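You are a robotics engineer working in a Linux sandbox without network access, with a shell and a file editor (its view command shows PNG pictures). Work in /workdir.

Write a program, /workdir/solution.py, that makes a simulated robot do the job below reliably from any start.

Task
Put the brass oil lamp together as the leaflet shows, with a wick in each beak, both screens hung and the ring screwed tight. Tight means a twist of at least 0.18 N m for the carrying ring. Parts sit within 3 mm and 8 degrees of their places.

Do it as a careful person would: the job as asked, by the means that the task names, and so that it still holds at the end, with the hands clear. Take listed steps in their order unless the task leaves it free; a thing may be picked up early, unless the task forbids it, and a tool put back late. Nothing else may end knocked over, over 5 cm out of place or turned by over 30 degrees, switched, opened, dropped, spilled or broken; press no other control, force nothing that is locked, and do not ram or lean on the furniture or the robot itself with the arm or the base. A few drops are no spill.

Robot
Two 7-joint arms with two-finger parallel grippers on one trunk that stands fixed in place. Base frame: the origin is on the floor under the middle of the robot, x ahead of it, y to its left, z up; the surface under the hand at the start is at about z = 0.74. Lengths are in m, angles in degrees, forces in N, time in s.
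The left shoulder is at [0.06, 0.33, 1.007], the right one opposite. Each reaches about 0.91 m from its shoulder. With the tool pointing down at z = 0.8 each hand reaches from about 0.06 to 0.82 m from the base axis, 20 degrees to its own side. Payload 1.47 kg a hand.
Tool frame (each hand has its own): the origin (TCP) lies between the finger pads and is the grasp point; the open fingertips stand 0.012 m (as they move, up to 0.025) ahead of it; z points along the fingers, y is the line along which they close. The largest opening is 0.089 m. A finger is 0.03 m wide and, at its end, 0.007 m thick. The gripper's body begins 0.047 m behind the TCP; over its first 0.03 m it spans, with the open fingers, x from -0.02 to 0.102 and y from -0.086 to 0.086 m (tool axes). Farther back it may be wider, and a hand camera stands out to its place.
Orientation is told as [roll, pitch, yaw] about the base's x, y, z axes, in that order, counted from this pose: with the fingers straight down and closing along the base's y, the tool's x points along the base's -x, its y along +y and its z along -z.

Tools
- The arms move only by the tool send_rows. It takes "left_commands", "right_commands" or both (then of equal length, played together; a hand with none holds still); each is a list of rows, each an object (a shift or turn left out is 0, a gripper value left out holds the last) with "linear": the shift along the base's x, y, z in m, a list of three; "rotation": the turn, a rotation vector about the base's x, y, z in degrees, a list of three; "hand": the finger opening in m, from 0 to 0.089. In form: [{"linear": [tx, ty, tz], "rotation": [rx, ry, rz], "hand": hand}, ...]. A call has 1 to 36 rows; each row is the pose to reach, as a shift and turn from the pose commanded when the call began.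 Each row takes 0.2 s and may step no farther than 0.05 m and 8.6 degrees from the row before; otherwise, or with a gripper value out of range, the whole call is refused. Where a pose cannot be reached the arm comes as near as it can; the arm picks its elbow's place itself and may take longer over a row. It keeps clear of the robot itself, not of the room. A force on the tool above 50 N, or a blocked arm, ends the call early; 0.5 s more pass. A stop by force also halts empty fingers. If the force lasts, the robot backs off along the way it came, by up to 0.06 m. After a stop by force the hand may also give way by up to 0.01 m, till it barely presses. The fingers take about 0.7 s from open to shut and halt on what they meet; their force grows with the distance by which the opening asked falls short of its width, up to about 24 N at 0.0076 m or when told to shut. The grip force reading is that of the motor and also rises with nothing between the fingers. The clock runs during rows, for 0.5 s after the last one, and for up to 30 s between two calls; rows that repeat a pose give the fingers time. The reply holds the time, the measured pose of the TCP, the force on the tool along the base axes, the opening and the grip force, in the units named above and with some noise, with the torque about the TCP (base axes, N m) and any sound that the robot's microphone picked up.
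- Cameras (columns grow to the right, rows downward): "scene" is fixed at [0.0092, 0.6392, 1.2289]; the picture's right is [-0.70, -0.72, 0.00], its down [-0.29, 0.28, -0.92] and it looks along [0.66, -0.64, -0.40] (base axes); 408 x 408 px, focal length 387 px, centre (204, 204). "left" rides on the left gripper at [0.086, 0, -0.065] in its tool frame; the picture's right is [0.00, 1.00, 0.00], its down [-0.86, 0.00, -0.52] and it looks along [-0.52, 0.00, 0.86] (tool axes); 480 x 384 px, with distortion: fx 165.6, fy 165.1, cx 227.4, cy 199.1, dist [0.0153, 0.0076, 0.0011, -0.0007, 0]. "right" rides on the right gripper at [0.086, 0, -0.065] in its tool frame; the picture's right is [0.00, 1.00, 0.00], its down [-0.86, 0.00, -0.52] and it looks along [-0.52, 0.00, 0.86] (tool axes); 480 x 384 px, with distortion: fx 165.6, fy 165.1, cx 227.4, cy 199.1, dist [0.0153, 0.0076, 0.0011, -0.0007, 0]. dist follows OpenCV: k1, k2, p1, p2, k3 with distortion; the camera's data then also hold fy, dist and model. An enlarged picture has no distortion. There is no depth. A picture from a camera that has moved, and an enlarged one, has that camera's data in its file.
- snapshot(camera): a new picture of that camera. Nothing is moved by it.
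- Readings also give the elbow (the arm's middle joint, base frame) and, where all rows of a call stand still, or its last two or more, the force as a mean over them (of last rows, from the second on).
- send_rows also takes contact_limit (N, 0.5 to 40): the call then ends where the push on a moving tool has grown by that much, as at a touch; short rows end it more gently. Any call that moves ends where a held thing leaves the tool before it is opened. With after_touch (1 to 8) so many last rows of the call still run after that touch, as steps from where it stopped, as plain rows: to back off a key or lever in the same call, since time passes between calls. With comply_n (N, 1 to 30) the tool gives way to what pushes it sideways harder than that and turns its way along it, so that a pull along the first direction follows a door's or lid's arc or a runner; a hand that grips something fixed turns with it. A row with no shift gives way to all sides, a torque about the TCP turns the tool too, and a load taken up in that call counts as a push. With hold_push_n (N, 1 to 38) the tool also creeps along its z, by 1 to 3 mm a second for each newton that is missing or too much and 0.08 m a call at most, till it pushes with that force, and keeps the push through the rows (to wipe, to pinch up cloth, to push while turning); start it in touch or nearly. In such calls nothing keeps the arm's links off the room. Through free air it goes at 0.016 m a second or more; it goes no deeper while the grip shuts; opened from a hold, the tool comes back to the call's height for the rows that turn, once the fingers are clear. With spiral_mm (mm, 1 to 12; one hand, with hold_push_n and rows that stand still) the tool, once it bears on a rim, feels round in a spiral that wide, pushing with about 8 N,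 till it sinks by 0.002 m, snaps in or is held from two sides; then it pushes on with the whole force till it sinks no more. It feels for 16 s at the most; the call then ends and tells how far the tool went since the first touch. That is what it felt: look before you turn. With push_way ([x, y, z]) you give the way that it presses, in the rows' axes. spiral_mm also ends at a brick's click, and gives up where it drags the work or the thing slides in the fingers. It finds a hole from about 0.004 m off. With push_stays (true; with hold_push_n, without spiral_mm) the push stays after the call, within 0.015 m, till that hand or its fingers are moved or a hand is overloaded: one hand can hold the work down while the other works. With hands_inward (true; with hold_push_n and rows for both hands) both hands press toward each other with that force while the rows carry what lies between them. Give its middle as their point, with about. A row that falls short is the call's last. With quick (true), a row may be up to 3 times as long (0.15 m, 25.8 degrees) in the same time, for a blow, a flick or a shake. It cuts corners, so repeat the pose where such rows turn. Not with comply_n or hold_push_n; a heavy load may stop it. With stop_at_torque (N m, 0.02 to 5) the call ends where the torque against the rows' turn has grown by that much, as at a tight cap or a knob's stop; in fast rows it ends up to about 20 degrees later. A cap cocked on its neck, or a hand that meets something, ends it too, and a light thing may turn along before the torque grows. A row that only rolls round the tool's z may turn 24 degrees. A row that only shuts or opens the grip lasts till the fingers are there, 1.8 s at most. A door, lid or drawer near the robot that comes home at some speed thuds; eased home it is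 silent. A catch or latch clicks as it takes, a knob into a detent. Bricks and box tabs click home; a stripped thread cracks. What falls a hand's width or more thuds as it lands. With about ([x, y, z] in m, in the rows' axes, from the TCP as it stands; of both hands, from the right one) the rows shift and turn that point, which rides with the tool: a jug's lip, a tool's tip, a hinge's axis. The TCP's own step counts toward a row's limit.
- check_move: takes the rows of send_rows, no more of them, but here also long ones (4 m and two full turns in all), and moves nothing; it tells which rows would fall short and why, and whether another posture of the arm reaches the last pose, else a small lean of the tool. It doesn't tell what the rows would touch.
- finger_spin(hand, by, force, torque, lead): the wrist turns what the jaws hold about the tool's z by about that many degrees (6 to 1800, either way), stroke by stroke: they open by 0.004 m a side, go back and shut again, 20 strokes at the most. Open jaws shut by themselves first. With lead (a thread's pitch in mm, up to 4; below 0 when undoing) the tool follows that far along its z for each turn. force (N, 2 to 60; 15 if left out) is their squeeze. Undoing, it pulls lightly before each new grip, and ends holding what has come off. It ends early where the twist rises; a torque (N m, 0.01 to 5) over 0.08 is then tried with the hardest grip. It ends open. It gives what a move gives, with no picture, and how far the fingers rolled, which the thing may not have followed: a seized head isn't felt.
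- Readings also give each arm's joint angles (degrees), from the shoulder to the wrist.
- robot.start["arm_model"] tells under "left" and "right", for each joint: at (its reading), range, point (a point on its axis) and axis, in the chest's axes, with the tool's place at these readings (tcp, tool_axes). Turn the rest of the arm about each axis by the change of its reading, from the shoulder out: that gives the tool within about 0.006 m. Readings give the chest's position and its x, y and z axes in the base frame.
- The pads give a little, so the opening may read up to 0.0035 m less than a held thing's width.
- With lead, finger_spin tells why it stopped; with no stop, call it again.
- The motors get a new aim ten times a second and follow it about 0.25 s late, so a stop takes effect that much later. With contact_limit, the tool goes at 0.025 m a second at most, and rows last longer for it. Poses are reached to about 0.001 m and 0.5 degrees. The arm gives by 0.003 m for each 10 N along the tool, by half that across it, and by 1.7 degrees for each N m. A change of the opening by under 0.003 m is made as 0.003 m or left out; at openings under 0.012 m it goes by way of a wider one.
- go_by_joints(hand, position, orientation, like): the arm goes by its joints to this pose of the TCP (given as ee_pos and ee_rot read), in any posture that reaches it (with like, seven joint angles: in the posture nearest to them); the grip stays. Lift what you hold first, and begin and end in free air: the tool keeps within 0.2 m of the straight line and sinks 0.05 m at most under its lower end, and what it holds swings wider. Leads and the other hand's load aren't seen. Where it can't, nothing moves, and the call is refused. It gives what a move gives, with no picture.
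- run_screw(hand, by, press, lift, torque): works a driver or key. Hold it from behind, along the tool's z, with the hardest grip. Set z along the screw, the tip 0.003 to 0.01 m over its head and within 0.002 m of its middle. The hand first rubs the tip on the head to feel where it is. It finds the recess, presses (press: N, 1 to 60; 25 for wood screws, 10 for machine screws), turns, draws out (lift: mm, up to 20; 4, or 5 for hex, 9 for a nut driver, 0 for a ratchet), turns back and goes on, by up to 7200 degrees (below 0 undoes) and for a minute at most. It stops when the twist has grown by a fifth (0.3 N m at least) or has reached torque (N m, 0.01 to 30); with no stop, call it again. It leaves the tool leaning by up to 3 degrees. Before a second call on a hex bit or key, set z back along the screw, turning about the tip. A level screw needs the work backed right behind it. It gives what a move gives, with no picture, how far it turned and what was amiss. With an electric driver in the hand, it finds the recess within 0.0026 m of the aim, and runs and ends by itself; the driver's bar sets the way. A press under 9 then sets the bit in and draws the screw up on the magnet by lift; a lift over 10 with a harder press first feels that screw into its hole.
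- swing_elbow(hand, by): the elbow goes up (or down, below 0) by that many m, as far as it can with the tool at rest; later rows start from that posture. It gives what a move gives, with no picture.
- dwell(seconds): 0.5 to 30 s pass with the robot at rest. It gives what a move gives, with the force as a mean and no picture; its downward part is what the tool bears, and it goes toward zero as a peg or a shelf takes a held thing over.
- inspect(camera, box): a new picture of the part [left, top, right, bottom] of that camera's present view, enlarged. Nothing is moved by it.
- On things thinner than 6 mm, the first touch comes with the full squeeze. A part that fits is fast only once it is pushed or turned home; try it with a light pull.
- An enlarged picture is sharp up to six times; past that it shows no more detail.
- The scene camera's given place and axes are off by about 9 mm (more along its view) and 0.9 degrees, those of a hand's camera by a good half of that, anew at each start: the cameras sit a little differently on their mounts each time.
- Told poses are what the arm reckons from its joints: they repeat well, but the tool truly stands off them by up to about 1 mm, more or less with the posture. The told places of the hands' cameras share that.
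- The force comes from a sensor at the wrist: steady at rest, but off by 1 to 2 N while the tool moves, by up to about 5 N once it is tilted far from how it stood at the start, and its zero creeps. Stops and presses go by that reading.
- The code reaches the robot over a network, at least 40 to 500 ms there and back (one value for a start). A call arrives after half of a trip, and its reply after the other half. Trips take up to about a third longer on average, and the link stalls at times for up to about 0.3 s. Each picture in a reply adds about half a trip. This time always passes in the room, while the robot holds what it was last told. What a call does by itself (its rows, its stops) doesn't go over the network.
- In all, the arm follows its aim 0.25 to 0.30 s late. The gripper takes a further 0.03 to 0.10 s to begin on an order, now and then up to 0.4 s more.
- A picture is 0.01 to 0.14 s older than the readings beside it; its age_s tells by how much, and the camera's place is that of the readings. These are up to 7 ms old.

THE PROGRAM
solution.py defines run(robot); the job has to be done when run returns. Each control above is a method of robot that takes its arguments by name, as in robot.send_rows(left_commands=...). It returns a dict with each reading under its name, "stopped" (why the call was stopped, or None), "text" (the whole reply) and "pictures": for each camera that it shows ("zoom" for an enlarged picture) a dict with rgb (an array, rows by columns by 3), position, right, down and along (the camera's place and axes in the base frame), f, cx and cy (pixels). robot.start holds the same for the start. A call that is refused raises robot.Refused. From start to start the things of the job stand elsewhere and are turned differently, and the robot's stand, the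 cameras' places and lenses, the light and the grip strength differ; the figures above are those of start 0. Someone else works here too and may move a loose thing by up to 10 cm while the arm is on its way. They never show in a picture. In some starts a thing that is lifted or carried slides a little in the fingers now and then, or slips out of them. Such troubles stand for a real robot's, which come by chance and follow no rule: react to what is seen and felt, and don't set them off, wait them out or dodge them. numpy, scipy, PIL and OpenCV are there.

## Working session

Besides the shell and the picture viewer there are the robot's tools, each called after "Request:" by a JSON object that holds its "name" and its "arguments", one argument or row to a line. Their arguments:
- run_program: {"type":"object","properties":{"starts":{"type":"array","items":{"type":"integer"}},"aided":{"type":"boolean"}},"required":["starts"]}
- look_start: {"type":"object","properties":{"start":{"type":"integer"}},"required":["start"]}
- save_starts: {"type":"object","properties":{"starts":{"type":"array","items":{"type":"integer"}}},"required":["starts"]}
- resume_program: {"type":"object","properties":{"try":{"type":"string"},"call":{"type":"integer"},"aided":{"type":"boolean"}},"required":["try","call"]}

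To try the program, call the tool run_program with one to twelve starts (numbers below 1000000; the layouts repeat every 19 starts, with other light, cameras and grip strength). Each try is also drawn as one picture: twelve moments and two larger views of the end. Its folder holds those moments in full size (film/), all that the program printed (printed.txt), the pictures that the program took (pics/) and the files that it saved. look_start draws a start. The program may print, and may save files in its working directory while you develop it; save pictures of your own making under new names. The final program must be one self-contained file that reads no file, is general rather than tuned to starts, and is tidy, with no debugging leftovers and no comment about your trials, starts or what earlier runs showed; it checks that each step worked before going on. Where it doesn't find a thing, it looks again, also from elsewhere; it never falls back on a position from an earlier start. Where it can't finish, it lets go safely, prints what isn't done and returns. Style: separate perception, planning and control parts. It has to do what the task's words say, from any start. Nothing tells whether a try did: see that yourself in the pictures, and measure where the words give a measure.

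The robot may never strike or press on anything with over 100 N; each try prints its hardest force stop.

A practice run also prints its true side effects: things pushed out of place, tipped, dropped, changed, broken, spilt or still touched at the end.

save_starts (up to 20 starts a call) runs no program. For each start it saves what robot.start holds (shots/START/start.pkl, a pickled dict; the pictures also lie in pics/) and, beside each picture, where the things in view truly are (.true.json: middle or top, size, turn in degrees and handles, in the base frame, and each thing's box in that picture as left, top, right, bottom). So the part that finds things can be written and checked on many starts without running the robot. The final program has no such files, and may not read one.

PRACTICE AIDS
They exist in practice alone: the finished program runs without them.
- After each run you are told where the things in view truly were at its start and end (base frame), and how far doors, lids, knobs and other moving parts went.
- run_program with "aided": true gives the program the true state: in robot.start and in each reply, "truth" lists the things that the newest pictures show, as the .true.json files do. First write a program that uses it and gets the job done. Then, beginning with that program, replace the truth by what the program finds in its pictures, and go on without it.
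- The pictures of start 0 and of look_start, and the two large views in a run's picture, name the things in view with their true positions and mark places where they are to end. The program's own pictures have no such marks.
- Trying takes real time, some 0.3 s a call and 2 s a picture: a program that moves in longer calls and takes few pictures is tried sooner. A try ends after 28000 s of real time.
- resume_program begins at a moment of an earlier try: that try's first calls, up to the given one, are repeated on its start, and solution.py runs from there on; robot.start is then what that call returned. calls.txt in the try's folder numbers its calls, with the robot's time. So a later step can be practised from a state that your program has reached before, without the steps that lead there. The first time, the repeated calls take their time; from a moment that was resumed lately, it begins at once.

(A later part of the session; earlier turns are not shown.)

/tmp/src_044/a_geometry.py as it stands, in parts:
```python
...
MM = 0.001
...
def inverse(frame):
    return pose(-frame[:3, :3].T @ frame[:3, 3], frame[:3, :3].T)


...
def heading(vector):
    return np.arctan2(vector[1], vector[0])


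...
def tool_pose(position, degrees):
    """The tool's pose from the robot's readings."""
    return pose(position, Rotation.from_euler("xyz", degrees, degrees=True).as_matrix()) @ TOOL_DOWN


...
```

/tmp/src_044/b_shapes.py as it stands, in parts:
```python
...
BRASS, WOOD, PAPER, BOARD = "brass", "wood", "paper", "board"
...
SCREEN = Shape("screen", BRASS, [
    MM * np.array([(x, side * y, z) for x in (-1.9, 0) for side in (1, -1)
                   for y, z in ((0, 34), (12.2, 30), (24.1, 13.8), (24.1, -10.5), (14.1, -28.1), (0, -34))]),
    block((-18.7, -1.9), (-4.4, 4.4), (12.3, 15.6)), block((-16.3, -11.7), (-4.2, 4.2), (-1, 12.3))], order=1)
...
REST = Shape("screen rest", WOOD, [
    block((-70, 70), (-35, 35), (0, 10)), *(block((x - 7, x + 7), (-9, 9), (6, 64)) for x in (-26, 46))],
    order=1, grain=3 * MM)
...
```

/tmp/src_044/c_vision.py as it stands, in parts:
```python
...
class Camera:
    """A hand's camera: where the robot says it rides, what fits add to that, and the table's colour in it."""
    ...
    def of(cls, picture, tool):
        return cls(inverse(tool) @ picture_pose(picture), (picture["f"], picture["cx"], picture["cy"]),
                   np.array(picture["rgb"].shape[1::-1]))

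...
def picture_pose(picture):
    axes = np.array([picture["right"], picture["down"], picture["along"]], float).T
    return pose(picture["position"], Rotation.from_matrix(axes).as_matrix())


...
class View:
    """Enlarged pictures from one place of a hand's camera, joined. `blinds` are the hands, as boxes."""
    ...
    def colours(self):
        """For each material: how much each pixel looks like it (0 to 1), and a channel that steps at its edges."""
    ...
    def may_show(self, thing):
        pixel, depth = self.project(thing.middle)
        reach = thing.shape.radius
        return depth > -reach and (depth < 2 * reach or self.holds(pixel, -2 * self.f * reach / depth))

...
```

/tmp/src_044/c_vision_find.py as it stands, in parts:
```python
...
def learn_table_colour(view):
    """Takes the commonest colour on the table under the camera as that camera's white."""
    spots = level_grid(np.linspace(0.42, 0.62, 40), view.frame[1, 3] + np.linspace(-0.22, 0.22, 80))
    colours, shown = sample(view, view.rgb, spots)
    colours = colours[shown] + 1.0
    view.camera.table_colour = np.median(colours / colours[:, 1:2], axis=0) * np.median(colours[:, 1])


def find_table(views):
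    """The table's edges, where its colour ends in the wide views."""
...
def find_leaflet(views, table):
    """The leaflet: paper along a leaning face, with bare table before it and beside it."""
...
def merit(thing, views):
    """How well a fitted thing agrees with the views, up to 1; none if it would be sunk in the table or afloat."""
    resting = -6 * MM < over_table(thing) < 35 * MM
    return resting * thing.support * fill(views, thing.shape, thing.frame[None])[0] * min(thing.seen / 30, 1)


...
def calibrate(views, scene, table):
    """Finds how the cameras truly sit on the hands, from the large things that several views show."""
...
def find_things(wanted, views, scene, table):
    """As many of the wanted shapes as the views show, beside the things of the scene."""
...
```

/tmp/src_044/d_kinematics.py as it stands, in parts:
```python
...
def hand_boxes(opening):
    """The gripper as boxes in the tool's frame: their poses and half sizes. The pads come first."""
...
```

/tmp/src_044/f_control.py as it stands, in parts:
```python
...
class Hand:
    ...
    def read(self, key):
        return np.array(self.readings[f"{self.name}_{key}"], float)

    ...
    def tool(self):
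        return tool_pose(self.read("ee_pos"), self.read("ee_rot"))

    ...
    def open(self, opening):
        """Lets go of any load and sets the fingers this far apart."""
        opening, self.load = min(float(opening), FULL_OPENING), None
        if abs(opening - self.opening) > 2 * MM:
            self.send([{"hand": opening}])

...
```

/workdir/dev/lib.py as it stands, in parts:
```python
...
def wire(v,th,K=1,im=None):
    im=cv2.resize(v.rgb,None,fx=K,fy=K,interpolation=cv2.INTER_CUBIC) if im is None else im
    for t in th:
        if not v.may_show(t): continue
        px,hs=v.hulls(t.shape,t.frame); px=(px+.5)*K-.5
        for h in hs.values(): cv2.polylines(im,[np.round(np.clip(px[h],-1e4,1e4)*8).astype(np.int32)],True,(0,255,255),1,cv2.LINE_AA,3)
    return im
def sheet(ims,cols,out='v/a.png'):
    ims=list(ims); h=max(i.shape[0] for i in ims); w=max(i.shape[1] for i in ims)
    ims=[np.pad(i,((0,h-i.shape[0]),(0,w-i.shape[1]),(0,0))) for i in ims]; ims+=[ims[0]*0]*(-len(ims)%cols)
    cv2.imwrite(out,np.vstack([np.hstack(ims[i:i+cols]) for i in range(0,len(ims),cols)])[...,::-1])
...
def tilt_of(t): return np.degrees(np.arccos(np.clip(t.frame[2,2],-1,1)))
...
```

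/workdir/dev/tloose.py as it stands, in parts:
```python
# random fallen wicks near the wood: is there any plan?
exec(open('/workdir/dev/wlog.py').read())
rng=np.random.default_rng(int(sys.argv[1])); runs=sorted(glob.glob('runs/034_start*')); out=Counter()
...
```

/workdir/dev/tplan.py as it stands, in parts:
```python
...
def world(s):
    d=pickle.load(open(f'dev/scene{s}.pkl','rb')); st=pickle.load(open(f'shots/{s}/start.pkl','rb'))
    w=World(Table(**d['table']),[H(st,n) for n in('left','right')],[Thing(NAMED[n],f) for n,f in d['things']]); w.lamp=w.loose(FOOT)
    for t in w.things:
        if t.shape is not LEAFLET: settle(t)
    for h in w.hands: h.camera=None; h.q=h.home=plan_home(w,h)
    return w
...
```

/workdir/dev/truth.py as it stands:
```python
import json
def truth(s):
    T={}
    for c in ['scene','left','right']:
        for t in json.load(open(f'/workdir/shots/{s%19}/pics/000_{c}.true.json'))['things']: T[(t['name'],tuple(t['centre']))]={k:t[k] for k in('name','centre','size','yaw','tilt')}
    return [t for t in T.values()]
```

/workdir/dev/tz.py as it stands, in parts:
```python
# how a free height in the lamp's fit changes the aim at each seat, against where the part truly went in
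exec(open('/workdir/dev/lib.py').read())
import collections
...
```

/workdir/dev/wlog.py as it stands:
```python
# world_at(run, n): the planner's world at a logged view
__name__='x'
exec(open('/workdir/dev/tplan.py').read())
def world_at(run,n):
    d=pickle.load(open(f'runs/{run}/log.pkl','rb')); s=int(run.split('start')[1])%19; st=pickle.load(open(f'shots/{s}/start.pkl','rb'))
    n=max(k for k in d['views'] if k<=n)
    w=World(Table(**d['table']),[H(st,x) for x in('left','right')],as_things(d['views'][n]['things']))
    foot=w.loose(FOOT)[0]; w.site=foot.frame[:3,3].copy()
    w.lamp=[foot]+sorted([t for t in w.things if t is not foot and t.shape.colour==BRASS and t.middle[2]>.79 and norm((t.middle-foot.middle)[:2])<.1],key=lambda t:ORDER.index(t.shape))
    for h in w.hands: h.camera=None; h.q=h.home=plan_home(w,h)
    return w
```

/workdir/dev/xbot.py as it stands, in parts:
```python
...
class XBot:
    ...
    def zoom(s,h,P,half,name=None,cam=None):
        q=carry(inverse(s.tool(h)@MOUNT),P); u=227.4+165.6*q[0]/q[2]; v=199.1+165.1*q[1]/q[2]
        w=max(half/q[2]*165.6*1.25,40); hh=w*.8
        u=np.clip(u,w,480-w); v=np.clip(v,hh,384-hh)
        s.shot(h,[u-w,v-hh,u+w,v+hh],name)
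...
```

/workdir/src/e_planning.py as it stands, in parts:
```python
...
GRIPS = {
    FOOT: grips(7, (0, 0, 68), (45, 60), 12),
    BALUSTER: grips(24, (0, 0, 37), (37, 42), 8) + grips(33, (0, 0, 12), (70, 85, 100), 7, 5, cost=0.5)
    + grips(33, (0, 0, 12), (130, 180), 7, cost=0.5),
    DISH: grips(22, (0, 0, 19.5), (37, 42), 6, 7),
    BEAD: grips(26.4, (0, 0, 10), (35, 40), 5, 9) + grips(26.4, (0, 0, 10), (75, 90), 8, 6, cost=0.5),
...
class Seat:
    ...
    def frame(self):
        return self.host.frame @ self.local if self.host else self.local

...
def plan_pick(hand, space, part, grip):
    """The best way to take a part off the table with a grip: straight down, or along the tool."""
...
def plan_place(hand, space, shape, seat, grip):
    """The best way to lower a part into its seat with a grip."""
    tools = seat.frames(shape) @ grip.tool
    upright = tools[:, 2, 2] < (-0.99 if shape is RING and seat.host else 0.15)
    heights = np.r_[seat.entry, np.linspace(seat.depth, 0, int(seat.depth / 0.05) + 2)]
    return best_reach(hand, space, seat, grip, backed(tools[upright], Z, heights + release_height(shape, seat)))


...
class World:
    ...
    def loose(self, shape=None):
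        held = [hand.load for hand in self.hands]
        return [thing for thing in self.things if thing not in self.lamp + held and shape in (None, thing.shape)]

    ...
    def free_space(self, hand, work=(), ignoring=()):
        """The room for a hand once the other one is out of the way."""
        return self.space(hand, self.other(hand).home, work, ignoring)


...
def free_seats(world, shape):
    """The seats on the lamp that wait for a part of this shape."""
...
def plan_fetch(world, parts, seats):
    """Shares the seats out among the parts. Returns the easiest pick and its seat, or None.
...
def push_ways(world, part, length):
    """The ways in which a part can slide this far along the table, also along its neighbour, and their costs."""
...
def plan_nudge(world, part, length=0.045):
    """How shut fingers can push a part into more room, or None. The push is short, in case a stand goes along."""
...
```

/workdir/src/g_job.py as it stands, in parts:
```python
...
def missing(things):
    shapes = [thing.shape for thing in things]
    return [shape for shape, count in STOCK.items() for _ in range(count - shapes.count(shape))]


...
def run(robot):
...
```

```bash
cd /workdir; export OMP_NUM_THREADS=1 OPENBLAS_NUM_THREADS=1; grep -n "^MOUNT_NEXT screen\|^PICK\|^PUT\|^PASS\|^REST\|^NUDGE\|^PLAN" runs/045_start251/log.txt | tail -14 | cut -c1-200; grep -n "MOUNT_NEXT screen$" -A5 runs/045_start251/log.txt | cut -c1-150; ls runs/044_start251/pics | tail -4; ls runs/044_start251/film; grep -n "" runs/044_start251/calls.txt | sed -n '330,400p' | cut -c1-110
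```

```text
359:PUT_ON <left grip [] cost 0.4 at [412.9 -88.6 933.4] z[ 0.4 -0.2 -0.9]> 
378:MOUNT_NEXT screen arm
379:PICK <right grip [0] cost 0.0 at [ 501.1 -500.8  768.8] z[-0. -0. -1.]> 
393:PUT_ON <right grip [] cost 0.0 at [415.  -87.4 943. ] z[ 0. -0. -1.]> 
411:MOUNT_NEXT screen
412:PICK <right grip [4] cost 0.0 at [ 511.4 -296.7  769.9] z[ 0.  0. -1.]> 
424:PUT_ON <right grip [] cost 0.2 at [ 469.5 -172.7  918.7] z[-0.5  0.8 -0.4]> 
443:MOUNT_NEXT screen
444:PICK <right grip [70] cost 1.1 at [ 677.  -179.5  788.9] z[-0.1  0.4 -0.9]> 
456:PASS_OVER right 
471:PUT_ON <left grip [] cost 0.3 at [362.4 -13.8 935.4] z[ 0.2 -0.3 -0.9]> 
491:PICK <right grip [3] cost 0.0 at [ 589.2 -393.5  765.6] z[ 0.  0. -1.]> 
504:PASS_OVER right 
519:PUT_ON <left grip [] cost 0.0 at [ 414.9  -86.9 1002.5] z[-0. -0. -1.]> 
411:MOUNT_NEXT screen
412-PICK <right grip [4] cost 0.0 at [ 511.4 -296.7  769.9] z[ 0.  0. -1.]> 
413-  302 t560 r joints  P[ 464.3 -147.9 1020.5] F[0.1 0.1 0.4] T[-2.  1.  0.] g36.4 
414-  303 t562 r joints  P[ 511.5 -297.5  854.8] F[ 0.3 -0.2  0.6] T[1. 2. 0.] g36.4 
415-  304 t563 r rows n=1 P[ 511.4 -297.3  854.7] F[0.1 0.1 0.2] T[-1.  0.  0.] g63.6 
416-  305 t563 r zoom [181, 135, 286, 219] 
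--
443:MOUNT_NEXT screen
444-PICK <right grip [70] cost 1.1 at [ 677.  -179.5  788.9] z[-0.1  0.4 -0.9]> 
445-  325 t600 r rows n=1 P[ 469.  -172.3  984.1] F[ 0.4 -0.1  0.5] T[-5. -3.  5.] g17.2 
446-  326 t602 r joints  P[ 532.2 -184.6 1020.1] F[0.  0.  0.5] T[-5. -4.  1.] g17.2 
447-  327 t604 r joints  P[ 680.5 -202.   870.7] F[0.1 0.1 0.3] T[-3. -2.  1.] g17.2 
448-  328 t604 r zoom [182, 145, 312, 249] 
602_zoom.json
602_zoom.png
604_zoom.json
604_zoom.png
00_0s.png
01_25s.png
02_93s.png
03_118s.png
04_159s.png
05_241s.png
06_303s.png
07_426s.png
08_534s.png
09_667s.png
10_964s.png
11_1056s.png
330:330 608.3 s send_rows
331:331 608.4 s inspect
332:332 613.5 s go_by_joints
333:333 631.5 s go_by_joints
334:334 631.6 s inspect
335:335 631.7 s inspect
336:336 633.7 s go_by_joints
337:337 633.7 s inspect
338:338 633.8 s inspect
339:339 637.6 s go_by_joints
340:340 637.7 s inspect
341:341 637.8 s inspect
342:342 639.5 s go_by_joints
343:343 639.6 s inspect
344:344 639.7 s inspect
345:345 641.9 s go_by_joints
346:346 647.4 s go_by_joints
347:347 647.5 s inspect
348:348 647.6 s inspect
349:349 650.9 s go_by_joints
350:350 651.0 s inspect
351:351 651.1 s inspect
352:352 654.8 s go_by_joints
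353:353 654.9 s inspect
354:354 655.0 s inspect
355:355 657.0 s go_by_joints
356:356 657.1 s inspect
357:357 657.2 s inspect
358:358 661.8 s go_by_joints
359:359 661.8 s inspect
360:360 667.0 s go_by_joints
361:361 686.7 s go_by_joints
362:362 686.7 s inspect
363:363 686.8 s inspect
364:364 689.5 s go_by_joints
365:365 689.8 s inspect
366:366 689.9 s inspect
367:367 693.7 s go_by_joints
368:368 693.8 s inspect
369:369 693.9 s inspect
370:370 696.2 s go_by_joints
371:371 696.3 s inspect
372:372 696.4 s inspect
373:373 699.4 s go_by_joints
374:374 704.9 s go_by_joints
375:375 705.0 s inspect
376:376 705.1 s inspect
377:377 708.4 s go_by_joints
378:378 708.5 s inspect
379:379 708.6 s inspect
380:380 712.3 s go_by_joints
381:381 712.4 s inspect
382:382 712.5 s inspect
383:383 714.5 s go_by_joints
384:384 714.6 s inspect
385:385 714.7 s inspect
386:386 719.3 s go_by_joints
387:387 719.4 s inspect
388:388 724.5 s go_by_joints
389:389 745.2 s go_by_joints
390:390 745.2 s inspect
391:391 745.3 s inspect
392:392 747.3 s go_by_joints
393:393 747.4 s inspect
394:394 747.5 s inspect
395:395 751.3 s go_by_joints
396:396 751.4 s inspect
397:397 751.5 s inspect
398:398 753.0 s go_by_joints
399:399 753.1 s inspect
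400:400 753.2 s inspect
```

```bash
cd /workdir; export OMP_NUM_THREADS=1 OPENBLAS_NUM_THREADS=1; cat > /tmp/a5.py <<'E'
exec(open('/workdir/dev/wlog.py').read())
w=world_at('045_start251',324)
for t in w.things: print(t.shape.name,(t.middle*1000).round(),round(tilt_of(t)),t in w.lamp)
print(w.table)
part=w.loose(SCREEN)[0]; seats=free_seats(w,SCREEN); f0=part.frame
t0=time.time(); p=plan_fetch(w,[part],seats); print('fetch',p and (p[0].hand.name,GRIPS[SCREEN].index(p[0].grip),p[0].cost),time.time()-t0)
for h in w.hands:
    sp=w.free_space(h,[part]); print(h.name,'picks',[(i,round(r.cost,1)) for i,g in enumerate(GRIPS[SCREEN]) if (r:=plan_pick(h,sp,part,g))])
    sp=w.free_space(h,w.lamp,[part]); print(h.name,'places',[(i,round(r.cost,1)) for i,g in enumerate(GRIPS[SCREEN]) if (r:=plan_place(h,sp,SCREEN,seats[0],g))])
print('ways',[(a.round(2),round(c,1)) for a,c in push_ways(w,part,.045)])
t0=time.time(); r=plan_nudge(w,part); print('nudge',r and r.cost,time.time()-t0)
ims=[cv2.imread(f'runs/044_start251/pics/{n}_zoom.png')[::-1,::-1,::-1] for n in range(318,333) if os.path.exists(f'runs/044_start251/pics/{n}_zoom.png')]
print(len(ims)); sheet(ims[-6:],3)
E
python /tmp/a5.py
```

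```text
wick stand [ 422. -302.  753.] 0 False
screen rest [ 638. -252.  772.] 0 False
foot [414. -89. 844.] 0 True
drip dish [414. -89. 828.] 0 True
oil font [414. -89. 873.] 0 True
cover [414. -89. 901.] 0 True
screen arm [414. -89. 925.] 3 True
screen [ 457. -153.  912.] 8 True
screen [ 654. -180.  760.] 89 False
baluster [414. -89. 799.] 0 True
carrying ring [ 589. -392.  748.] 99 False
bead [414. -89. 848.] 0 True
wick holder [ 373. -117.  893.] 0 True
wick holder [ 442. -131.  893.] 0 True
wick holder [456. -61. 893.] 0 True
wick holder [387. -47. 893.] 0 True
leaflet [ 876. -394.  874.] 0 False
Table(front=np.float64(0.33400000000000024), back=np.float64(1.062000000000001), right=np.float64(-0.6559999999999997), left=np.float64(0.5800000000000014), top=0.74)
fetch ('right', 70, np.float64(1.132917170541748)) 4.927551746368408
left picks []
left places [(0, np.float64(0.0)), (1, np.float64(0.3)), (2, np.float64(0.4)), (3, np.float64(0.5)), (10, np.float64(0.3)), (11, np.float64(0.6)), (12, np.float64(0.6)), (13, np.float64(0.7)), (14, np.float64(1.4)), (15, np.float64(1.4)), (16, np.float64(1.5)), (17, np.float64(1.4)), (18, np.float64(1.4)), (19, np.float64(1.4)), (26, np.float64(0.4)), (27, np.float64(0.7)), (28, np.float64(1.2)), (29, np.float64(1.2)), (30, np.float64(1.3)), (31, np.float64(1.3)), (32, np.float64(1.1)), (33, np.float64(1.1)), (34, np.float64(2.4)), (35, np.float64(2.4)), (40, np.float64(1.5)), (41, np.float64(1.6)), (48, np.float64(1.7)), (49, np.float64(1.7))]
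right picks [(70, np.float64(1.1)), (71, np.float64(1.5))]
right places [(0, np.float64(0.1)), (1, np.float64(0.1)), (2, np.float64(0.1)), (3, np.float64(0.1)), (4, np.float64(0.9)), (5, np.float64(0.7)), (10, np.float64(0.4)), (11, np.float64(0.4)), (12, np.float64(0.4)), (13, np.float64(0.4)), (14, np.float64(0.5)), (15, np.float64(0.5)), (16, np.float64(0.7)), (17, np.float64(0.6)), (18, np.float64(0.6)), (19, np.float64(0.5)), (20, np.float64(1.5)), (21, np.float64(1.3)), (26, np.float64(0.5)), (27, np.float64(0.5)), (28, np.float64(0.6)), (29, np.float64(0.5)), (30, np.float64(0.6)), (31, np.float64(0.5)), (32, np.float64(0.8)), (33, np.float64(0.8)), (34, np.float64(1.5)), (35, np.float64(1.4)), (40, np.float64(1.3)), (41, np.float64(0.9)), (42, np.float64(2.0)), (43, np.float64(1.5)), (48, np.float64(1.3)), (49, np.float64(1.3)), (56, np.float64(1.4)), (57, np.float64(1.3))]
ways [(array([ 0.99, -0.12,  0.  ]), np.float64(3.5)), (array([0.92, 0.39, 0.  ]), np.float64(1.1)), (array([0.6, 0.8, 0. ]), np.float64(0.6)), (array([0.12, 0.99, 0.  ]), np.float64(0.4)), (array([-0.39,  0.92,  0.  ]), np.float64(0.6)), (array([-0.8,  0.6,  0. ]), np.float64(1.0)), (array([-0.99,  0.12,  0.  ]), np.float64(3.5))]
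nudge 3.012387224733155 5.572708606719971
3
```

View /workdir/v/a.png

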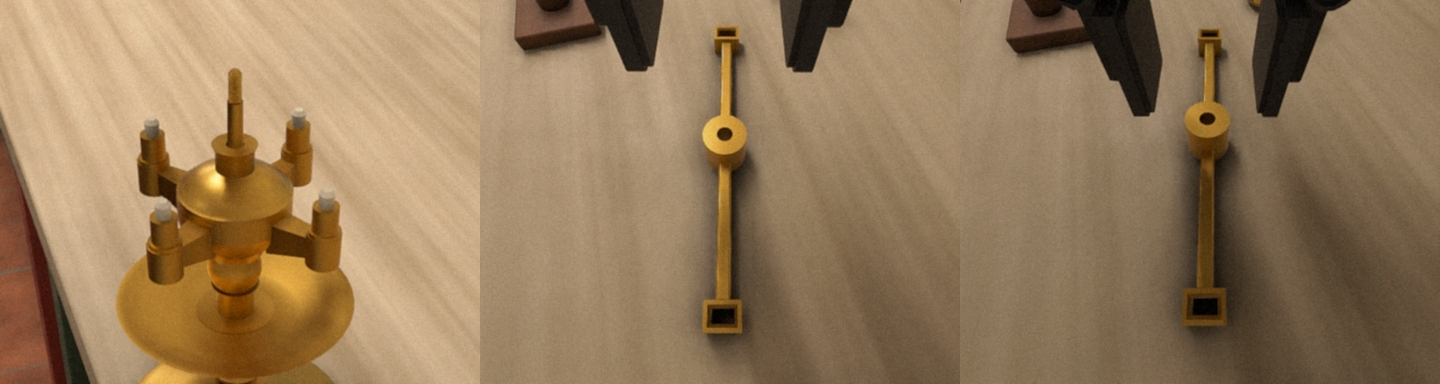

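```bash
cd /workdir; export OMP_NUM_THREADS=1 OPENBLAS_NUM_THREADS=1; cat runs/044_start251/printed.txt | head -20; ls runs/044_start251/pics | grep png | sed -n '120,150p' | tr '\n' ' '; cat runs/044_start251/pics/604_zoom.json; sed -n '310,333p' runs/044_start251/calls.txt | tr '\n' ';'; tail -3 runs/044_start251/calls.txt; python - <<'E'
import cv2,numpy as np,glob
F=sorted(glob.glob('runs/044_start251/pics/*zoom.png'))[-4:]
ims=[cv2.imread(f)[::-1,::-1] for f in F]; print(F)
cv2.imwrite('v/a.png',np.vstack([np.hstack(ims[:2]),np.hstack(ims[2:])]))
E
```

```text
Trying again: no hand can get the screen to its seat.
Trying again: no hand can get the screen to its seat.
Trying again: no hand can get the screen to its seat.
Trying again: no hand can get the screen to its seat.
Trying again: no hand can get the screen to its seat.
Trying again: no hand can get the screen to its seat.
Trying again: no hand can get the screen to its seat.
Trying again: no hand can get the screen to its seat.
Trying again: no hand can get the screen to its seat.
Giving up: no hand can get the screen to its seat.
Not done: screen not mounted, carrying ring not mounted, ring not tight.
360_zoom.png 367_zoom.png 368_zoom.png 371_zoom.png 374_zoom.png 375_zoom.png 378_zoom.png 379_zoom.png 381_zoom.png 382_zoom.png 384_zoom.png 385_zoom.png 388_zoom.png 389_zoom.png 391_zoom.png 392_zoom.png 394_zoom.png 395_zoom.png 397_zoom.png 398_zoom.png 400_zoom.png 404_zoom.png 405_zoom.png 407_zoom.png 408_zoom.png 410_zoom.png 411_zoom.png 413_zoom.png 414_zoom.png 418_zoom.png 419_zoom.png {"position": [0.7036, -0.4324, 0.9514], "right": [0.818, 0.5753, -0.0015], "down": [0.4295, -0.609, 0.6669], "along": [0.3827, -0.5461, -0.7452], "f": 661.8, "cx": 130.2, "cy": 160.7, "age_s": 0.11}310 577.5 s send_rows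;311 577.5 s inspect;312 580.7 s send_rows;313 582.6 s send_rows;314 585.1 s send_rows;315 588.1 s go_by_joints;316 590.0 s go_by_joints;317 590.1 s inspect;318 590.2 s inspect;319 592.9 s send_rows;320 592.9 s inspect;321 593.0 s inspect;322 594.5 s send_rows;323 600.0 s send_rows;324 601.2 s send_rows;325 602.5 s send_rows;326 604.3 s send_rows;327 604.4 s inspect;328 604.5 s inspect;329 607.3 s go_by_joints;330 608.3 s send_rows;331 608.4 s inspect;332 613.5 s go_by_joints;333 631.5 s go_by_joints;554 1050.7 s go_by_joints
555 1050.8 s inspect
556 1055.9 s go_by_joints
['runs/044_start251/pics/599_zoom.png', 'runs/044_start251/pics/601_zoom.png', 'runs/044_start251/pics/602_zoom.png', 'runs/044_start251/pics/604_zoom.png']
```

View /workdir/v/a.png

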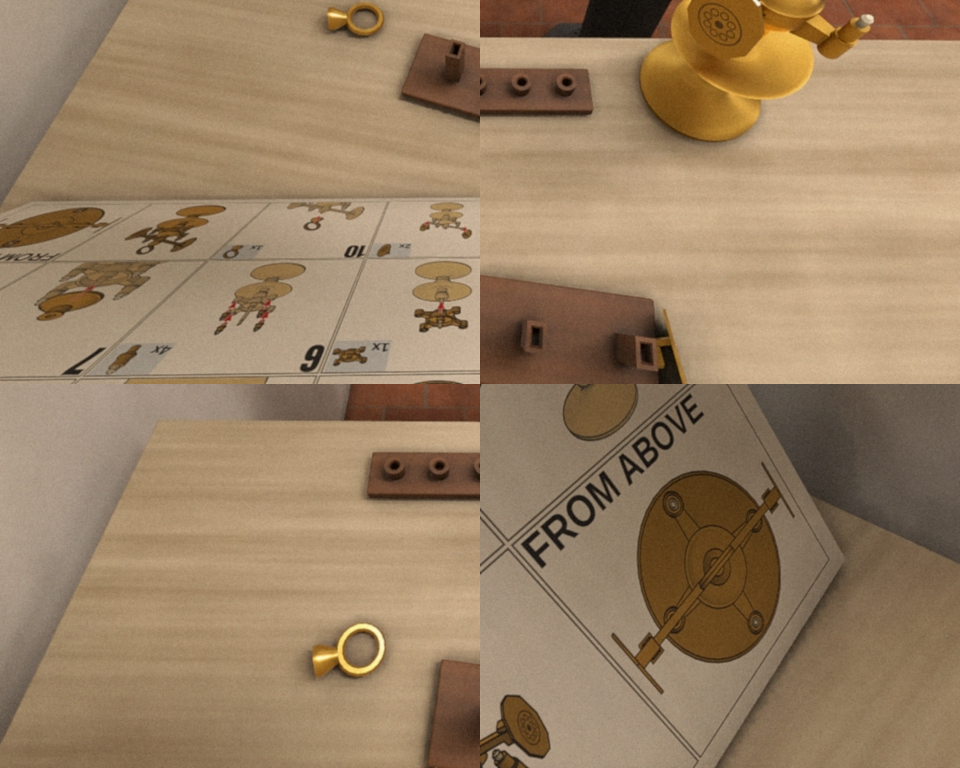

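Request:
{"name": "save_starts", "arguments": {
  "starts": [251]
}}

```text
shots/251: start.pkl, pics/000_scene.true.json, pics/000_right.true.json, pics/000_left.true.json
```

```bash
cd /workdir; cat src/c_vision_find.py; ls runs/044_start251/pics | grep png | head -40 | tr '\n' ' '; sed -n 1,45p src/f_control.py
```

```text
# ======================================================================================
# Perception: finding the table and the things on it
# ======================================================================================

TABLE_TOP = 0.74


@dataclass
class Table:
    """The table's edges. Walls stand at its back and at its right."""
    front: float
    back: float
    right: float
    left: float
    top: float = TABLE_TOP

    def holds(self, points, margin=0.0):
        x, y = points[..., 0], points[..., 1]
        return np.min([x - self.front, self.back - x, y - self.right, self.left - y], axis=0) > margin


def level_grid(xs, ys, height=TABLE_TOP):
    return np.stack(np.broadcast_arrays(xs[:, None], ys, height), axis=-1)


def sample(view, image, points):
    """An image's values where points show, and which points are in the view."""
    pixels, depths = view.project(points.reshape(-1, 3))
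    pixels = pixels.reshape(-1, points.shape[-2], 2)
    shown = view.holds(pixels) & (depths.reshape(pixels.shape[:2]) > 0)
    return lookup(image, pixels).reshape(points.shape[:-1] + image.shape[2:]), shown.reshape(points.shape[:-1])


def vote(views, colour, points):
    """How much points look like a material, as the mean over the views that show them."""
    samples = [sample(view, view.colours[colour][0], points) for view in views]
    return sum(values * shown for values, shown in samples) / np.maximum(sum(shown for _, shown in samples), 1)


def learn_table_colour(view):
    """Takes the commonest colour on the table under the camera as that camera's white."""
    spots = level_grid(np.linspace(0.42, 0.62, 40), view.frame[1, 3] + np.linspace(-0.22, 0.22, 80))
    colours, shown = sample(view, view.rgb, spots)
    colours = colours[shown] + 1.0
    view.camera.table_colour = np.median(colours / colours[:, 1:2], axis=0) * np.median(colours[:, 1])


def find_table(views):
    """The table's edges, where its colour ends in the wide views."""
    xs, ys = np.arange(0.05, 1.3, 0.004), np.arange(-1.0, 0.9, 0.004)
    samples = [sample(view, view.colours[BOARD][0], level_grid(xs, ys)) for view in views]
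    board = np.max([values * shown for values, shown in samples], axis=0)
    board = cv2.morphologyEx(board, cv2.MORPH_CLOSE, np.ones((7, 7)))

    def ends(places, profile, inside):
        off = places[profile < 0.5]
        return off[off < inside].max(initial=places[0]), off[off > inside].min(initial=places[-1])

    front, back = ends(xs, np.percentile(board[:, (ys > -0.15) & (ys < 0.4)], 70, axis=1), 0.55)
    right, left = ends(ys, np.percentile(board[(xs > front + 0.02) & (xs < front + 0.42)], 80, axis=0), 0.0)
    return Table(front, back, right, left)


def find_leaflet(views, table):
    """The leaflet: paper along a leaning face, with bare table before it and beside it."""
    along = np.linspace(-0.2, 0.2, 15)
    face = np.array([(0.5 * z, y, z) for y in along for z in (0.006, 0.015, 0.05)]
                    + [(0.5 * z, y, z) for y in (-0.205, 0.205) for z in np.linspace(0.01, 0.12, 8)])
    bare = np.array([(x, y, 0) for y in along for x in (-0.005, -0.014)]
                    + [(x, y, 0) for y in (-0.22, 0.22) for x in np.linspace(-0.01, 0.03, 6)])
    best = pose((table.back - 0.28, table.right + 0.4, table.top))[None]
    for spans, counts, kept in (((0.12, 0.24, 0.36), (25, 13, 19), 12), ((0.008, 0.04, 0.025), (5, 9, 5), 6),
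                                ((0.004, 0.12, 0.012), (3, 31, 3), 3), ((0.004, 0.012, 0.012), (5, 7, 5), 1)):
        steps = itertools.product(*(np.linspace(-span, span, count) for span, count in zip(spans, counts)))
        trials = np.concatenate(best[:, None] @ np.array([pose((x, y, 0)) @ spin(Z, yaw) for x, y, yaw in steps]))
        scores = sum(vote(views, colour, carry_all(trials, points)).mean(axis=1)
                     for colour, points in ((PAPER, face), (BOARD, bare)))
        best = trials[np.argsort(-scores)[:kept]]
    return Thing(LEAFLET, best[0])


@dataclass
class Patch:
    """A patch of one colour that no known thing explains, in a window of a view."""
    view: View
    corner: np.ndarray
    mask: np.ndarray
    visible: np.ndarray
    centre: np.ndarray
    area: float


def behind_leaflet(place, scene):
    local = [carry(inverse(thing.frame), place) for thing in scene if thing.shape is LEAFLET]
    return any(x > 0 and abs(y) < 0.225 for x, y, _ in local)


def find_patches(view, colour, scene, table):
    """The unexplained patches of a colour on the table; their areas are in square metres."""
    known = [thing for thing in scene if thing.shape.colour != WOOD or colour == WOOD]
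    margin = 2 * int(1.5 + view.f * MM / (view.frame[2, 3] - table.top)) + 1
    visible = cv2.dilate(view.cover(known), np.ones((margin, margin))) == 0
    steps = np.meshgrid(np.arange(0, view.size[0], 4), np.arange(0, view.size[1], 4))
    over = table.holds(view.meet(np.dstack(steps).reshape(-1, 2), table.top), 0.01 if colour == WOOD else -0.03)
    visible &= over.reshape(steps[0].shape).repeat(4, 0).repeat(4, 1)[:view.size[1], :view.size[0]]
    mask = ((view.colours[colour][0] > 0.5) & visible).astype(np.uint8)
    mask = cv2.morphologyEx(mask, cv2.MORPH_OPEN, np.ones((2, 2)))
    _, labels, stats, centres = cv2.connectedComponentsWithStats(mask)
    patches = []
    for label, ((left, top, width, height, count), centre) in enumerate(zip(stats, centres)):
        place = view.meet(centre, table.top + 0.012)[0]
        area = count * (view.project(place)[1] / view.f) ** 2
        if label and count > 25 and area > 70 * MM * MM and not behind_leaflet(place, scene):
            pad = max(width, height) // 2 + 6
            corner = np.maximum((left - pad, top - pad), 0)
            window = np.s_[corner[1]:top + height + pad, corner[0]:left + width + pad]
            patches.append(Patch(view, corner, labels[window] == label, visible[window], centre, area))
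    return patches


def underside(shape, frame):
    """The point under the middle of a shape in this pose, at the height of its lowest point."""
    return np.r_[carry(frame, shape.middle)[:2], carry(frame, shape.vertices)[:, 2].min()]


@cache
def resting_poses(shape, fallen):
    """The poses in which a shape may lie on a level top, with its middle over the origin."""
    rests = shape.rests
    if fallen and shape is not PLATE:
        turns = np.arange(0, 360 / shape.order, 45) if shape.order else [0]
        rests = [(tilt, turn) for tilt in range(20, 181, 20) for turn in turns]
    frames = []
    for tilt, turn in rests:
        span = 360 if tilt % 180 else 360 / shape.order if shape.order else 1
        for yaw in np.arange(0, span, 15 if tilt else 7.5):
            frame = spin(Z, yaw * DEG) @ spin(Y, tilt * DEG) @ spin(Z, turn * DEG)
            frames.append(pose(-underside(shape, frame)) @ frame)
    return frames


def match_patch(patch, shape, frames, table):
    """Puts the shape behind the patch in each of the poses: (overlap, pose) for those that are near it."""
    view, matches, area = patch.view, [], patch.mask.sum()
    for frame in frames:
        height = table.top + carry(frame, shape.core.mean(axis=0) * (1, 1, 0.6))[2]
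        aim = view.meet(patch.centre, height)[0]
        frame = pose((*aim[:2], table.top)) @ frame
        for last in (False, True):
            mask = np.zeros(patch.mask.shape, np.uint8)
            pixels, hulls = view.hulls(shape, frame)
            paint(mask, pixels - patch.corner, {i: hull for i, hull in hulls.items() if i < len(shape.pieces)})
            moments = cv2.moments(mask & patch.visible, True)
            if not 0.55 < moments["m00"] / area < 2.0:
                break
            if last:
                shared = np.count_nonzero(mask & patch.mask)
                matches.append((shared / (moments["m00"] + area - shared), frame))
            else:
                centre = np.array([moments["m10"], moments["m01"]]) / moments["m00"] + patch.corner
                frame = pose(aim - view.meet(centre, height)[0]) @ frame
    return [match for match in matches if match[0] > 0.45]


def fill(views, shape, frames):
    """How much of a shape's inside has its colour in the views, for each pose."""
    return vote(views, shape.colour, carry_all(frames, shape.core)).mean(axis=1)


def guesses(shape, views, scene, table, fallen=False):
    """Poses of a shape that would explain patches in the views, the likeliest first, and their scores."""
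    frames, matches, overlaps = resting_poses(shape, fallen), [], []
    outlines = [ConvexHull(carry(frame, shape.vertices)[:, axes]).volume
                for frame in frames[::len(frames) // 8 + 1] for axes in ((0, 1), (1, 2))]
    for view in views:
        for patch in find_patches(view, shape.colour, scene, table):
            if not 0.3 * min(outlines) < patch.area < 2.2 * max(outlines):
                continue
            for overlap, frame in match_patch(patch, shape, frames, table):
                ray = view.frame[:3, 3] - frame[:3, 3]
                lifts = (0, 0.01) if frame[2, 2] < 0.99 else (0,)
                matches += [pose(ray * lift / ray[2]) @ frame for lift in lifts]
                overlaps += [overlap] * len(lifts)
    if not matches:
        return np.empty((0, 4, 4)), np.empty(0)
    matches = np.array(matches)
    scores = np.array(overlaps) * fill(views, shape, matches) ** 2
    order = np.argsort(-scores)
    return matches[order], scores[order]


def lying(shape, frame):
    """A thing on the table; an upright one is kept upright and on it."""
    return Thing(shape, frame, UPRIGHT if frame[2, 2] > 0.9999 else np.array([0.01] * 3 + [0.4] * 3))


def over_table(thing):
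    """How high a thing's lowest point is over the table."""
    return underside(thing.shape, thing.frame)[2] - TABLE_TOP


def merit(thing, views):
    """How well a fitted thing agrees with the views, up to 1; none if it would be sunk in the table or afloat."""
    resting = -6 * MM < over_table(thing) < 35 * MM
    return resting * thing.support * fill(views, thing.shape, thing.frame[None])[0] * min(thing.seen / 30, 1)


def may_touch(thing, other):
    return norm(thing.middle - other.middle) <= thing.shape.radius + other.shape.radius


def afloat(thing, scene):
    """Whether a thing would hang over the table with nothing near to rest on."""
    props = [other for other in scene if other.shape.colour != PAPER]
    return over_table(thing) > 0.01 and not any(may_touch(thing, other) for other in props)


def find_shape(shape, count, views, scene, table, fallen=False):
    """Up to `count` things of a shape that the scene doesn't hold yet, the best matches first."""
    outline = PLATE if shape is SCREEN else shape
    frames, matches = guesses(outline, views, scene, table, fallen)[0], []
    for _ in range(count + 5):
        if len(frames) == 0 or sum(score > 0.75 for score, _ in matches) >= count:
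            break
        middles = frames[:, :3, :3] @ outline.middle + frames[:, :3, 3]
        near = norm((middles - middles[0])[:, :2]) < 0.012
        rivals, trials = frames[near], []
        while len(rivals) and len(trials) < (12 if fallen else 4):
            trials.append(lying(outline, rivals[0]))
            apart = turn_between(rivals[0], rivals) if outline.order else rivals[:, :3, 2] - rivals[0, :3, 2]
            rivals = rivals[norm(apart) > 30 * DEG]
        shown = [view for view in views if view.may_show(trials[0])]
        for trial in trials:
            beside = [match for _, match in matches if norm(match.middle - trial.middle) > outline.radius]
            fit([trial], shown, scene + beside, (7, 5, 4, 3, 2, 1.5, 1))
        best = max(trials, key=lambda trial: merit(trial, shown))
        if merit(best, shown) > 0.4 and not afloat(best, scene) and not behind_leaflet(best.middle, scene):
            matches.append((merit(best, shown), best))
            near |= norm((middles - best.middle)[:, :2]) < 0.6 * outline.radius
        frames = frames[~near]
    found = []
    for _, best in sorted(matches, key=lambda match: -match[0]):
        if len(found) < count and not any(overlap(best, other) for other in scene + found):
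            shown = [view for view in views if view.may_show(best)]
            found.append(hooked(best, shown, scene + found) if shape is SCREEN else best)
    return found


def find_rest(shape, views, scene, table):
    """The thing of this shape that near views show, or None. It counts as fallen only if that fits clearly better."""
    usual, fallen = (next(iter(find_shape(shape, 1, views, scene, table, fallen)), None) for fallen in (False, True))
    if not (usual and fallen):
        return usual or fallen
    eased = replace(usual, give=np.r_[FREE[:3], usual.give[3:]])
    fit([eased], views, scene, (2, 1.5, 1, 1))
    alike = eased.frame[:3, 2] @ fallen.frame[:3, 2]
    alike = abs(alike) if shape in (BEAD, DISH) else alike
    return fallen if merit(fallen, views) > merit(eased, views) + (0.15 if alike > 0.93 else 0.05) else usual


def overlap(thing, other):
    """Whether two things would share much of their room."""
    if not may_touch(thing, other) or other.shape.colour != thing.shape.colour:
        return False
    return np.mean(cKDTree(other.cloud[:, :3]).query(thing.cloud[:, :3])[0] < 3 * MM) > 0.4


def rosette_match(view, frame):
    """How well the face of a screen in this pose shows the engraved rosette (a correlation, up to 1)."""
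    y, z = np.meshgrid(*[np.arange(-18, 18.1, 0.5)] * 2)
    radius = np.hypot(y, z)
    petals = norm(np.dstack([y, z])[:, :, None] - circle(9.2, 8))
    engraved = (radius < 3) | (abs(radius - 15.5) < 0.5) | (abs(petals - 2.9) < 0.4).any(axis=2)
    colours, shown = sample(view, view.rgb, carry(frame, MM * np.dstack([0 * y, y, z - 2.5])))
    if shown.mean() < 0.95:
        return 0.0
    fine = [cv2.GaussianBlur(image, (0, 0), 1.2) - cv2.GaussianBlur(image, (0, 0), 7)
            for image in (np.log(colours.sum(axis=2) + 30.0).astype(np.float32), -engraved.astype(np.float32))]
    return cv2.matchTemplate(fine[0], fine[1][2:-2, 2:-2], cv2.TM_CCOEFF_NORMED).max()


def hook_match(view, frame):
    """How much detail a view shows along the edges of the hook of a screen in this pose."""
    edges = np.vstack([np.linspace(a, b, 6)[1:] for piece in SCREEN.pieces[1:]
                       for a, b in itertools.combinations(piece, 2)
                       if np.count_nonzero(a - b) == 1 and min(a[0], b[0]) < -3 * MM])
    values, shown = sample(view, view.detail, carry(frame, edges))
    return np.mean((values - np.median(sample(view, view.detail, carry(frame, PLATE.core))[0])) * shown)


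def hooked(plate, views, scene):
    """The screen with this plate, turned so that its rosette and its hook lie where the views show them."""
    flips = [twist(np.r_[0, 0, 0, np.pi * axis], PLATE.middle) for axis in (0 * X, X, Y, Z)]
    trials, scores = [lying(SCREEN, plate.frame @ flip) for flip in flips], []
    for trial in trials:
        fit([trial], views, scene, (2, 1.5, 1))
        facing = [unit(view.frame[:3, 3] - trial.middle) @ trial.frame[:3, 0] for view in views]
        rosette = max([rosette_match(view, trial.frame) for view, f in zip(views, facing) if f > 0.3], default=0)
        hook = sorted(hook_match(view, trial.frame) for view, f in zip(views, facing) if f < -0.2)[-3:]
        sunk = over_table(trial) < -4 * MM
        scores.append(trial.support + 2 * ramp(rosette, 0.4, 0.9) + 3 * sum(hook) / max(len(hook), 1) - sunk)
    return trials[np.argmax(scores)]


def calibrate(views, scene, table):
    """Finds how the cameras truly sit on the hands, from the large things that several views show."""
    things = []
    for shape in (FOOT, DISH, FONT, STAND, REST, COVER, ARM):
        frames, scores = guesses(shape, views, scene + things, table)
        if len(frames) and scores[0] > 0.25:
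            things.append(lying(shape, frames[0]))
    cameras = list(dict.fromkeys(view.camera for view in views))
    fit(things, views, scene + things, (20, 16, 12, 9, 6, 4, 3, 2, 1.5), cameras)


def find_things(wanted, views, scene, table):
    """As many of the wanted shapes as the views show, beside the things of the scene."""
    found = []
    for fallen in (False, False, True):
        for shape in STOCK:
            count = wanted.count(shape) - sum(thing.shape is shape for thing in found)
            if count and not (fallen and (shape.colour == WOOD or shape in (FOOT, SCREEN))):
                found += find_shape(shape, count, views, scene + found, table, fallen)
    return found
000_left.png 000_right.png 000_scene.png 004_zoom.png 007_zoom.png 011_zoom.png 012_zoom.png 014_zoom.png 015_zoom.png 018_zoom.png 019_zoom.png 021_zoom.png 022_zoom.png 027_zoom.png 028_zoom.png 030_zoom.png 031_zoom.png 034_zoom.png 035_zoom.png 037_zoom.png 038_zoom.png 043_zoom.png 046_zoom.png 053_zoom.png 060_zoom.png 062_zoom.png 070_zoom.png 071_zoom.png 073_zoom.png 074_zoom.png 085_zoom.png 086_zoom.png 090_zoom.png 092_zoom.png 099_zoom.png 100_zoom.png 103_zoom.png 104_zoom.png 112_zoom.png 113_zoom.png 

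# ======================================================================================
# Control: the hands
# ======================================================================================

MOST_ROWS = 36


class Mishap(Exception):
    """A step has not worked out."""


class Refusal(Mishap):
    """The robot has turned a call down, and nothing has moved."""


class Slip(Mishap):
    """A part has left the fingers."""


class Hand:
    """An arm with its gripper and its camera. Both hands share one dict of the newest readings."""

    def __init__(self, robot, name, readings):
        self.robot, self.name, self.readings = robot, name, readings
        self.side = 1 if name == "left" else -1
        chest = pose(readings["chest position"], Rotation.from_matrix(np.transpose(readings["chest axes"])).as_matrix())
        self.chain = Chain(readings["arm_model"][name], chest)
        self.camera = Camera.of(readings["pictures"][name], self.tool)
        self.home = self.q
        self.load = self.grip = None

    def read(self, key):
        return np.array(self.readings[f"{self.name}_{key}"], float)

    @property
    def tool(self):
        return tool_pose(self.read("ee_pos"), self.read("ee_rot"))

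    @property
    def q(self):
        return np.radians(self.read("joint angles"))

    @property
```

```bash
cd /workdir; export OMP_NUM_THREADS=1 OPENBLAS_NUM_THREADS=1; cat > dev/replay.py <<'E'
# the first look of a try without a log, from its pictures (needs shots/START)
exec(open('/workdir/dev/lib.py').read())
import json
def pic(f):
    p=json.load(open(f[:-4]+'.json')); p['rgb']=cv2.imread(f)[...,::-1].copy(); return p
def replay(run,pairs=8):
    s=int(run.split('start')[1]); st=pickle.load(open(f'shots/{s}/start.pkl','rb'))
    cams={h:Camera.of(st['pictures'][h],tool_pose(st[h+'_ee_pos'],st[h+'_ee_rot'])) for h in('left','right')}
    F=sorted(glob.glob(f'runs/{run}/pics/*zoom.png')); B=hand_boxes(.089)
    def view(fs,h=None):
        P=[pic(f) for f in fs]; h=h or ('left' if P[0]['position'][1]>0 else 'right'); tool=picture_pose(P[0])@inverse(cams[h].told)
        return View(P,cams[h],(tool@B[0][:-2],B[1][:-2]+MM))
    wide=[view([f]) for f in F[:2]]
    for v in wide: learn_table_colour(v)
    return wide,[view(F[2+2*i:4+2*i]) for i in range(pairs)],cams,view,F
E
cat > /tmp/a6.py <<'E'
exec(open('/workdir/dev/replay.py').read())
wide,views,cams,view,F=replay('044_start251')
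table=find_table(wide); print(table)
calibrate(views,[find_leaflet(wide+views,table)],table)
scene=[find_leaflet(wide+views,table)]; print(scene[0].frame[:3,3],np.degrees(heading(scene[0].frame[:2,0])))
things=find_things(missing([]),views,scene,table)
for t in things: print(t.shape.name,(t.middle*1000).round(),round(tilt_of(t)),round(t.support,2),t.seen,round(merit(t,[v for v in views if v.may_show(t)]),2))
print([ (t['name'],t.get('centre'),t.get('yaw')) for f in glob.glob('shots/251/pics/*scene.true.json') for t in json.load(open(f)) if 'leaf' in t['name'] or 'screen' in t['name']])
sheet([wire(v,scene+[t for t in things if t.shape in (SCREEN,REST)])[::-1,::-1] for v in views[4:]],2)
E
python /tmp/a6.py
```

```text
Table(front=np.float64(0.33400000000000024), back=np.float64(1.058000000000001), right=np.float64(-0.6559999999999997), left=np.float64(0.5760000000000014), top=0.74)
[ 0.76 -0.3   0.74] 10.74295865870294
wick stand [ 422. -302.  753.] 0 0.89 335 0.88
screen rest [ 639. -252.  772.] 0 0.58 581 0.49
foot [599. -41. 845.] 0 0.71 1266 0.68
drip dish [532. 141. 750.] 0 0.89 503 0.83
oil font [478. 369. 755.] 0 0.93 352 0.8
cover [763. 155. 753.] 0 0.85 136 0.82
screen arm [ 502. -501.  751.] 0 0.96 335 0.94
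screen [ 841. -569.  767.] 91 0.53 79 0.4
screen [ 513. -174.  746.] 68 0.66 277 0.58
baluster [630. 317. 759.] 0 0.91 145 0.75
carrying ring [ 589. -392.  748.] 98 0.86 295 0.73
bead [704. 319. 750.] 0 0.8 42 0.59
wick holder [ 535. -208.  746.] 105 0.8 108 0.7
wick holder [427.  18. 757.] 0 0.68 84 0.59
wick holder [ 570. -315.  757.] 0 0.71 71 0.58
wick holder [ 563. -256.  757.] 0 0.66 98 0.49Traceback (most recent call last):
  File "/tmp/a6.py", line 8, in <module>
    print([ (t['name'],t.get('centre'),t.get('yaw')) for f in glob.glob('shots/251/pics/*scene.true.json') for t in json.load(open(f)) if 'leaf' in t['name'] or 'screen' in t['name']])
                                                                                                                                                    ~^^^^^^^^
TypeError: string indices must be integers, not 'str'
```

View /workdir/v/a.png

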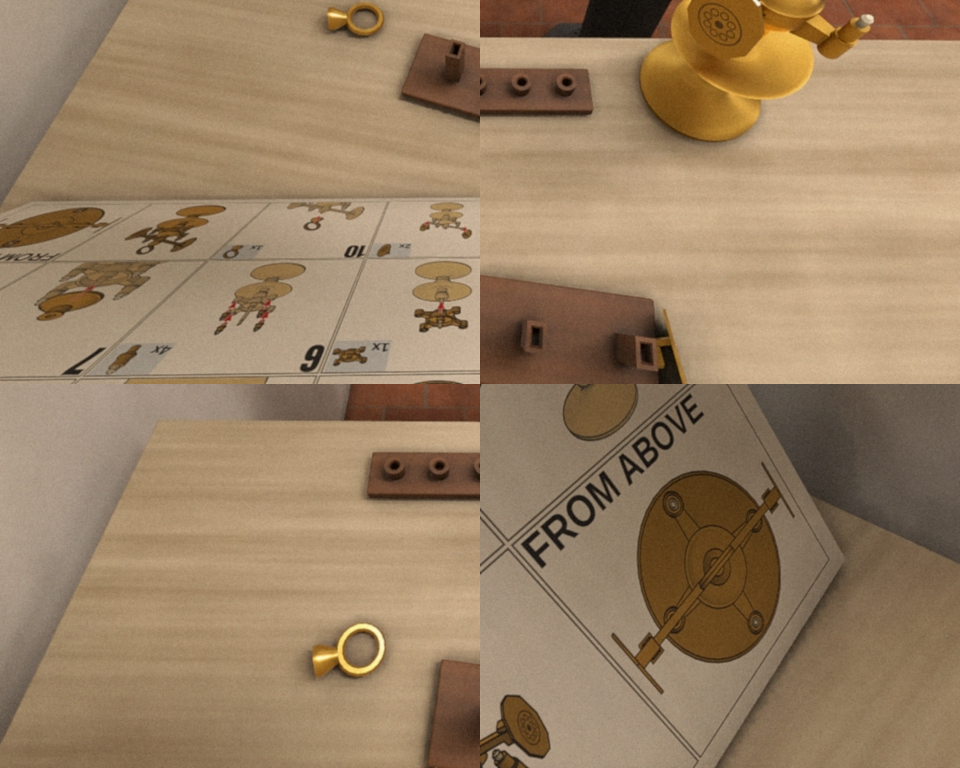

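```bash
cd /workdir; export OMP_NUM_THREADS=1 OPENBLAS_NUM_THREADS=1; grep -n "LEAFLET" -A3 src/b_shapes.py | head; python -c "
import json;d=json.load(open('shots/251/pics/000_scene.true.json'));print(d.keys() if isinstance(d,dict) else d); print([t for t in d['things'] if 'leaf' in t['name'] or 'card' in t['name']])"; cat > /tmp/a6.py <<'E'
exec(open('/workdir/dev/replay.py').read())
wide,views,cams,view,F=replay('044_start251')
table=find_table(wide)
l0=find_leaflet(wide,table); l1=find_leaflet(wide+views,table)
calibrate(views,[l1],table)
l2=find_leaflet(wide+views,table)
for l in (l0,l1,l2): print(l.frame[:3,3],np.degrees(heading(l.frame[:2,0])))
ims=[]
for v in [wide[1],views[5],views[6],views[7]]:
    ims+=[wire(v,[l2])[::-1,::-1], (np.dstack([v.colours[PAPER][0],v.colours[BOARD][0],v.colours[BRASS][0]])*255).astype(np.uint8)[::-1,::-1]]
sheet(ims,2)
E
python /tmp/a6.py
```

```text
128:LEAFLET = Shape("leaflet", PAPER, [
129-    MM * np.array([(x, y, z) for y in (-212, 212) for x, z in ((0, 0), (135, 267), (195, 0))])], grain=10 * MM)
130-UNSEEN = Shape("room of things not yet seen", None, [block((0, 600), (-800, 700), (195, 215))], grain=20 * MM)
131-WICK_SOCKET, SCREEN_SOCKET = pose((50 * MM, 0, 18.4 * MM)), pose((88 * MM, 0, 1.7 * MM))
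dict_keys(['time_s', 'things'])
[]
[ 0.77 -0.29  0.74] 10.02676141478941
[ 0.76 -0.29  0.74] 9.339212060632423
[ 0.76 -0.3   0.74] 10.74295865870294
```

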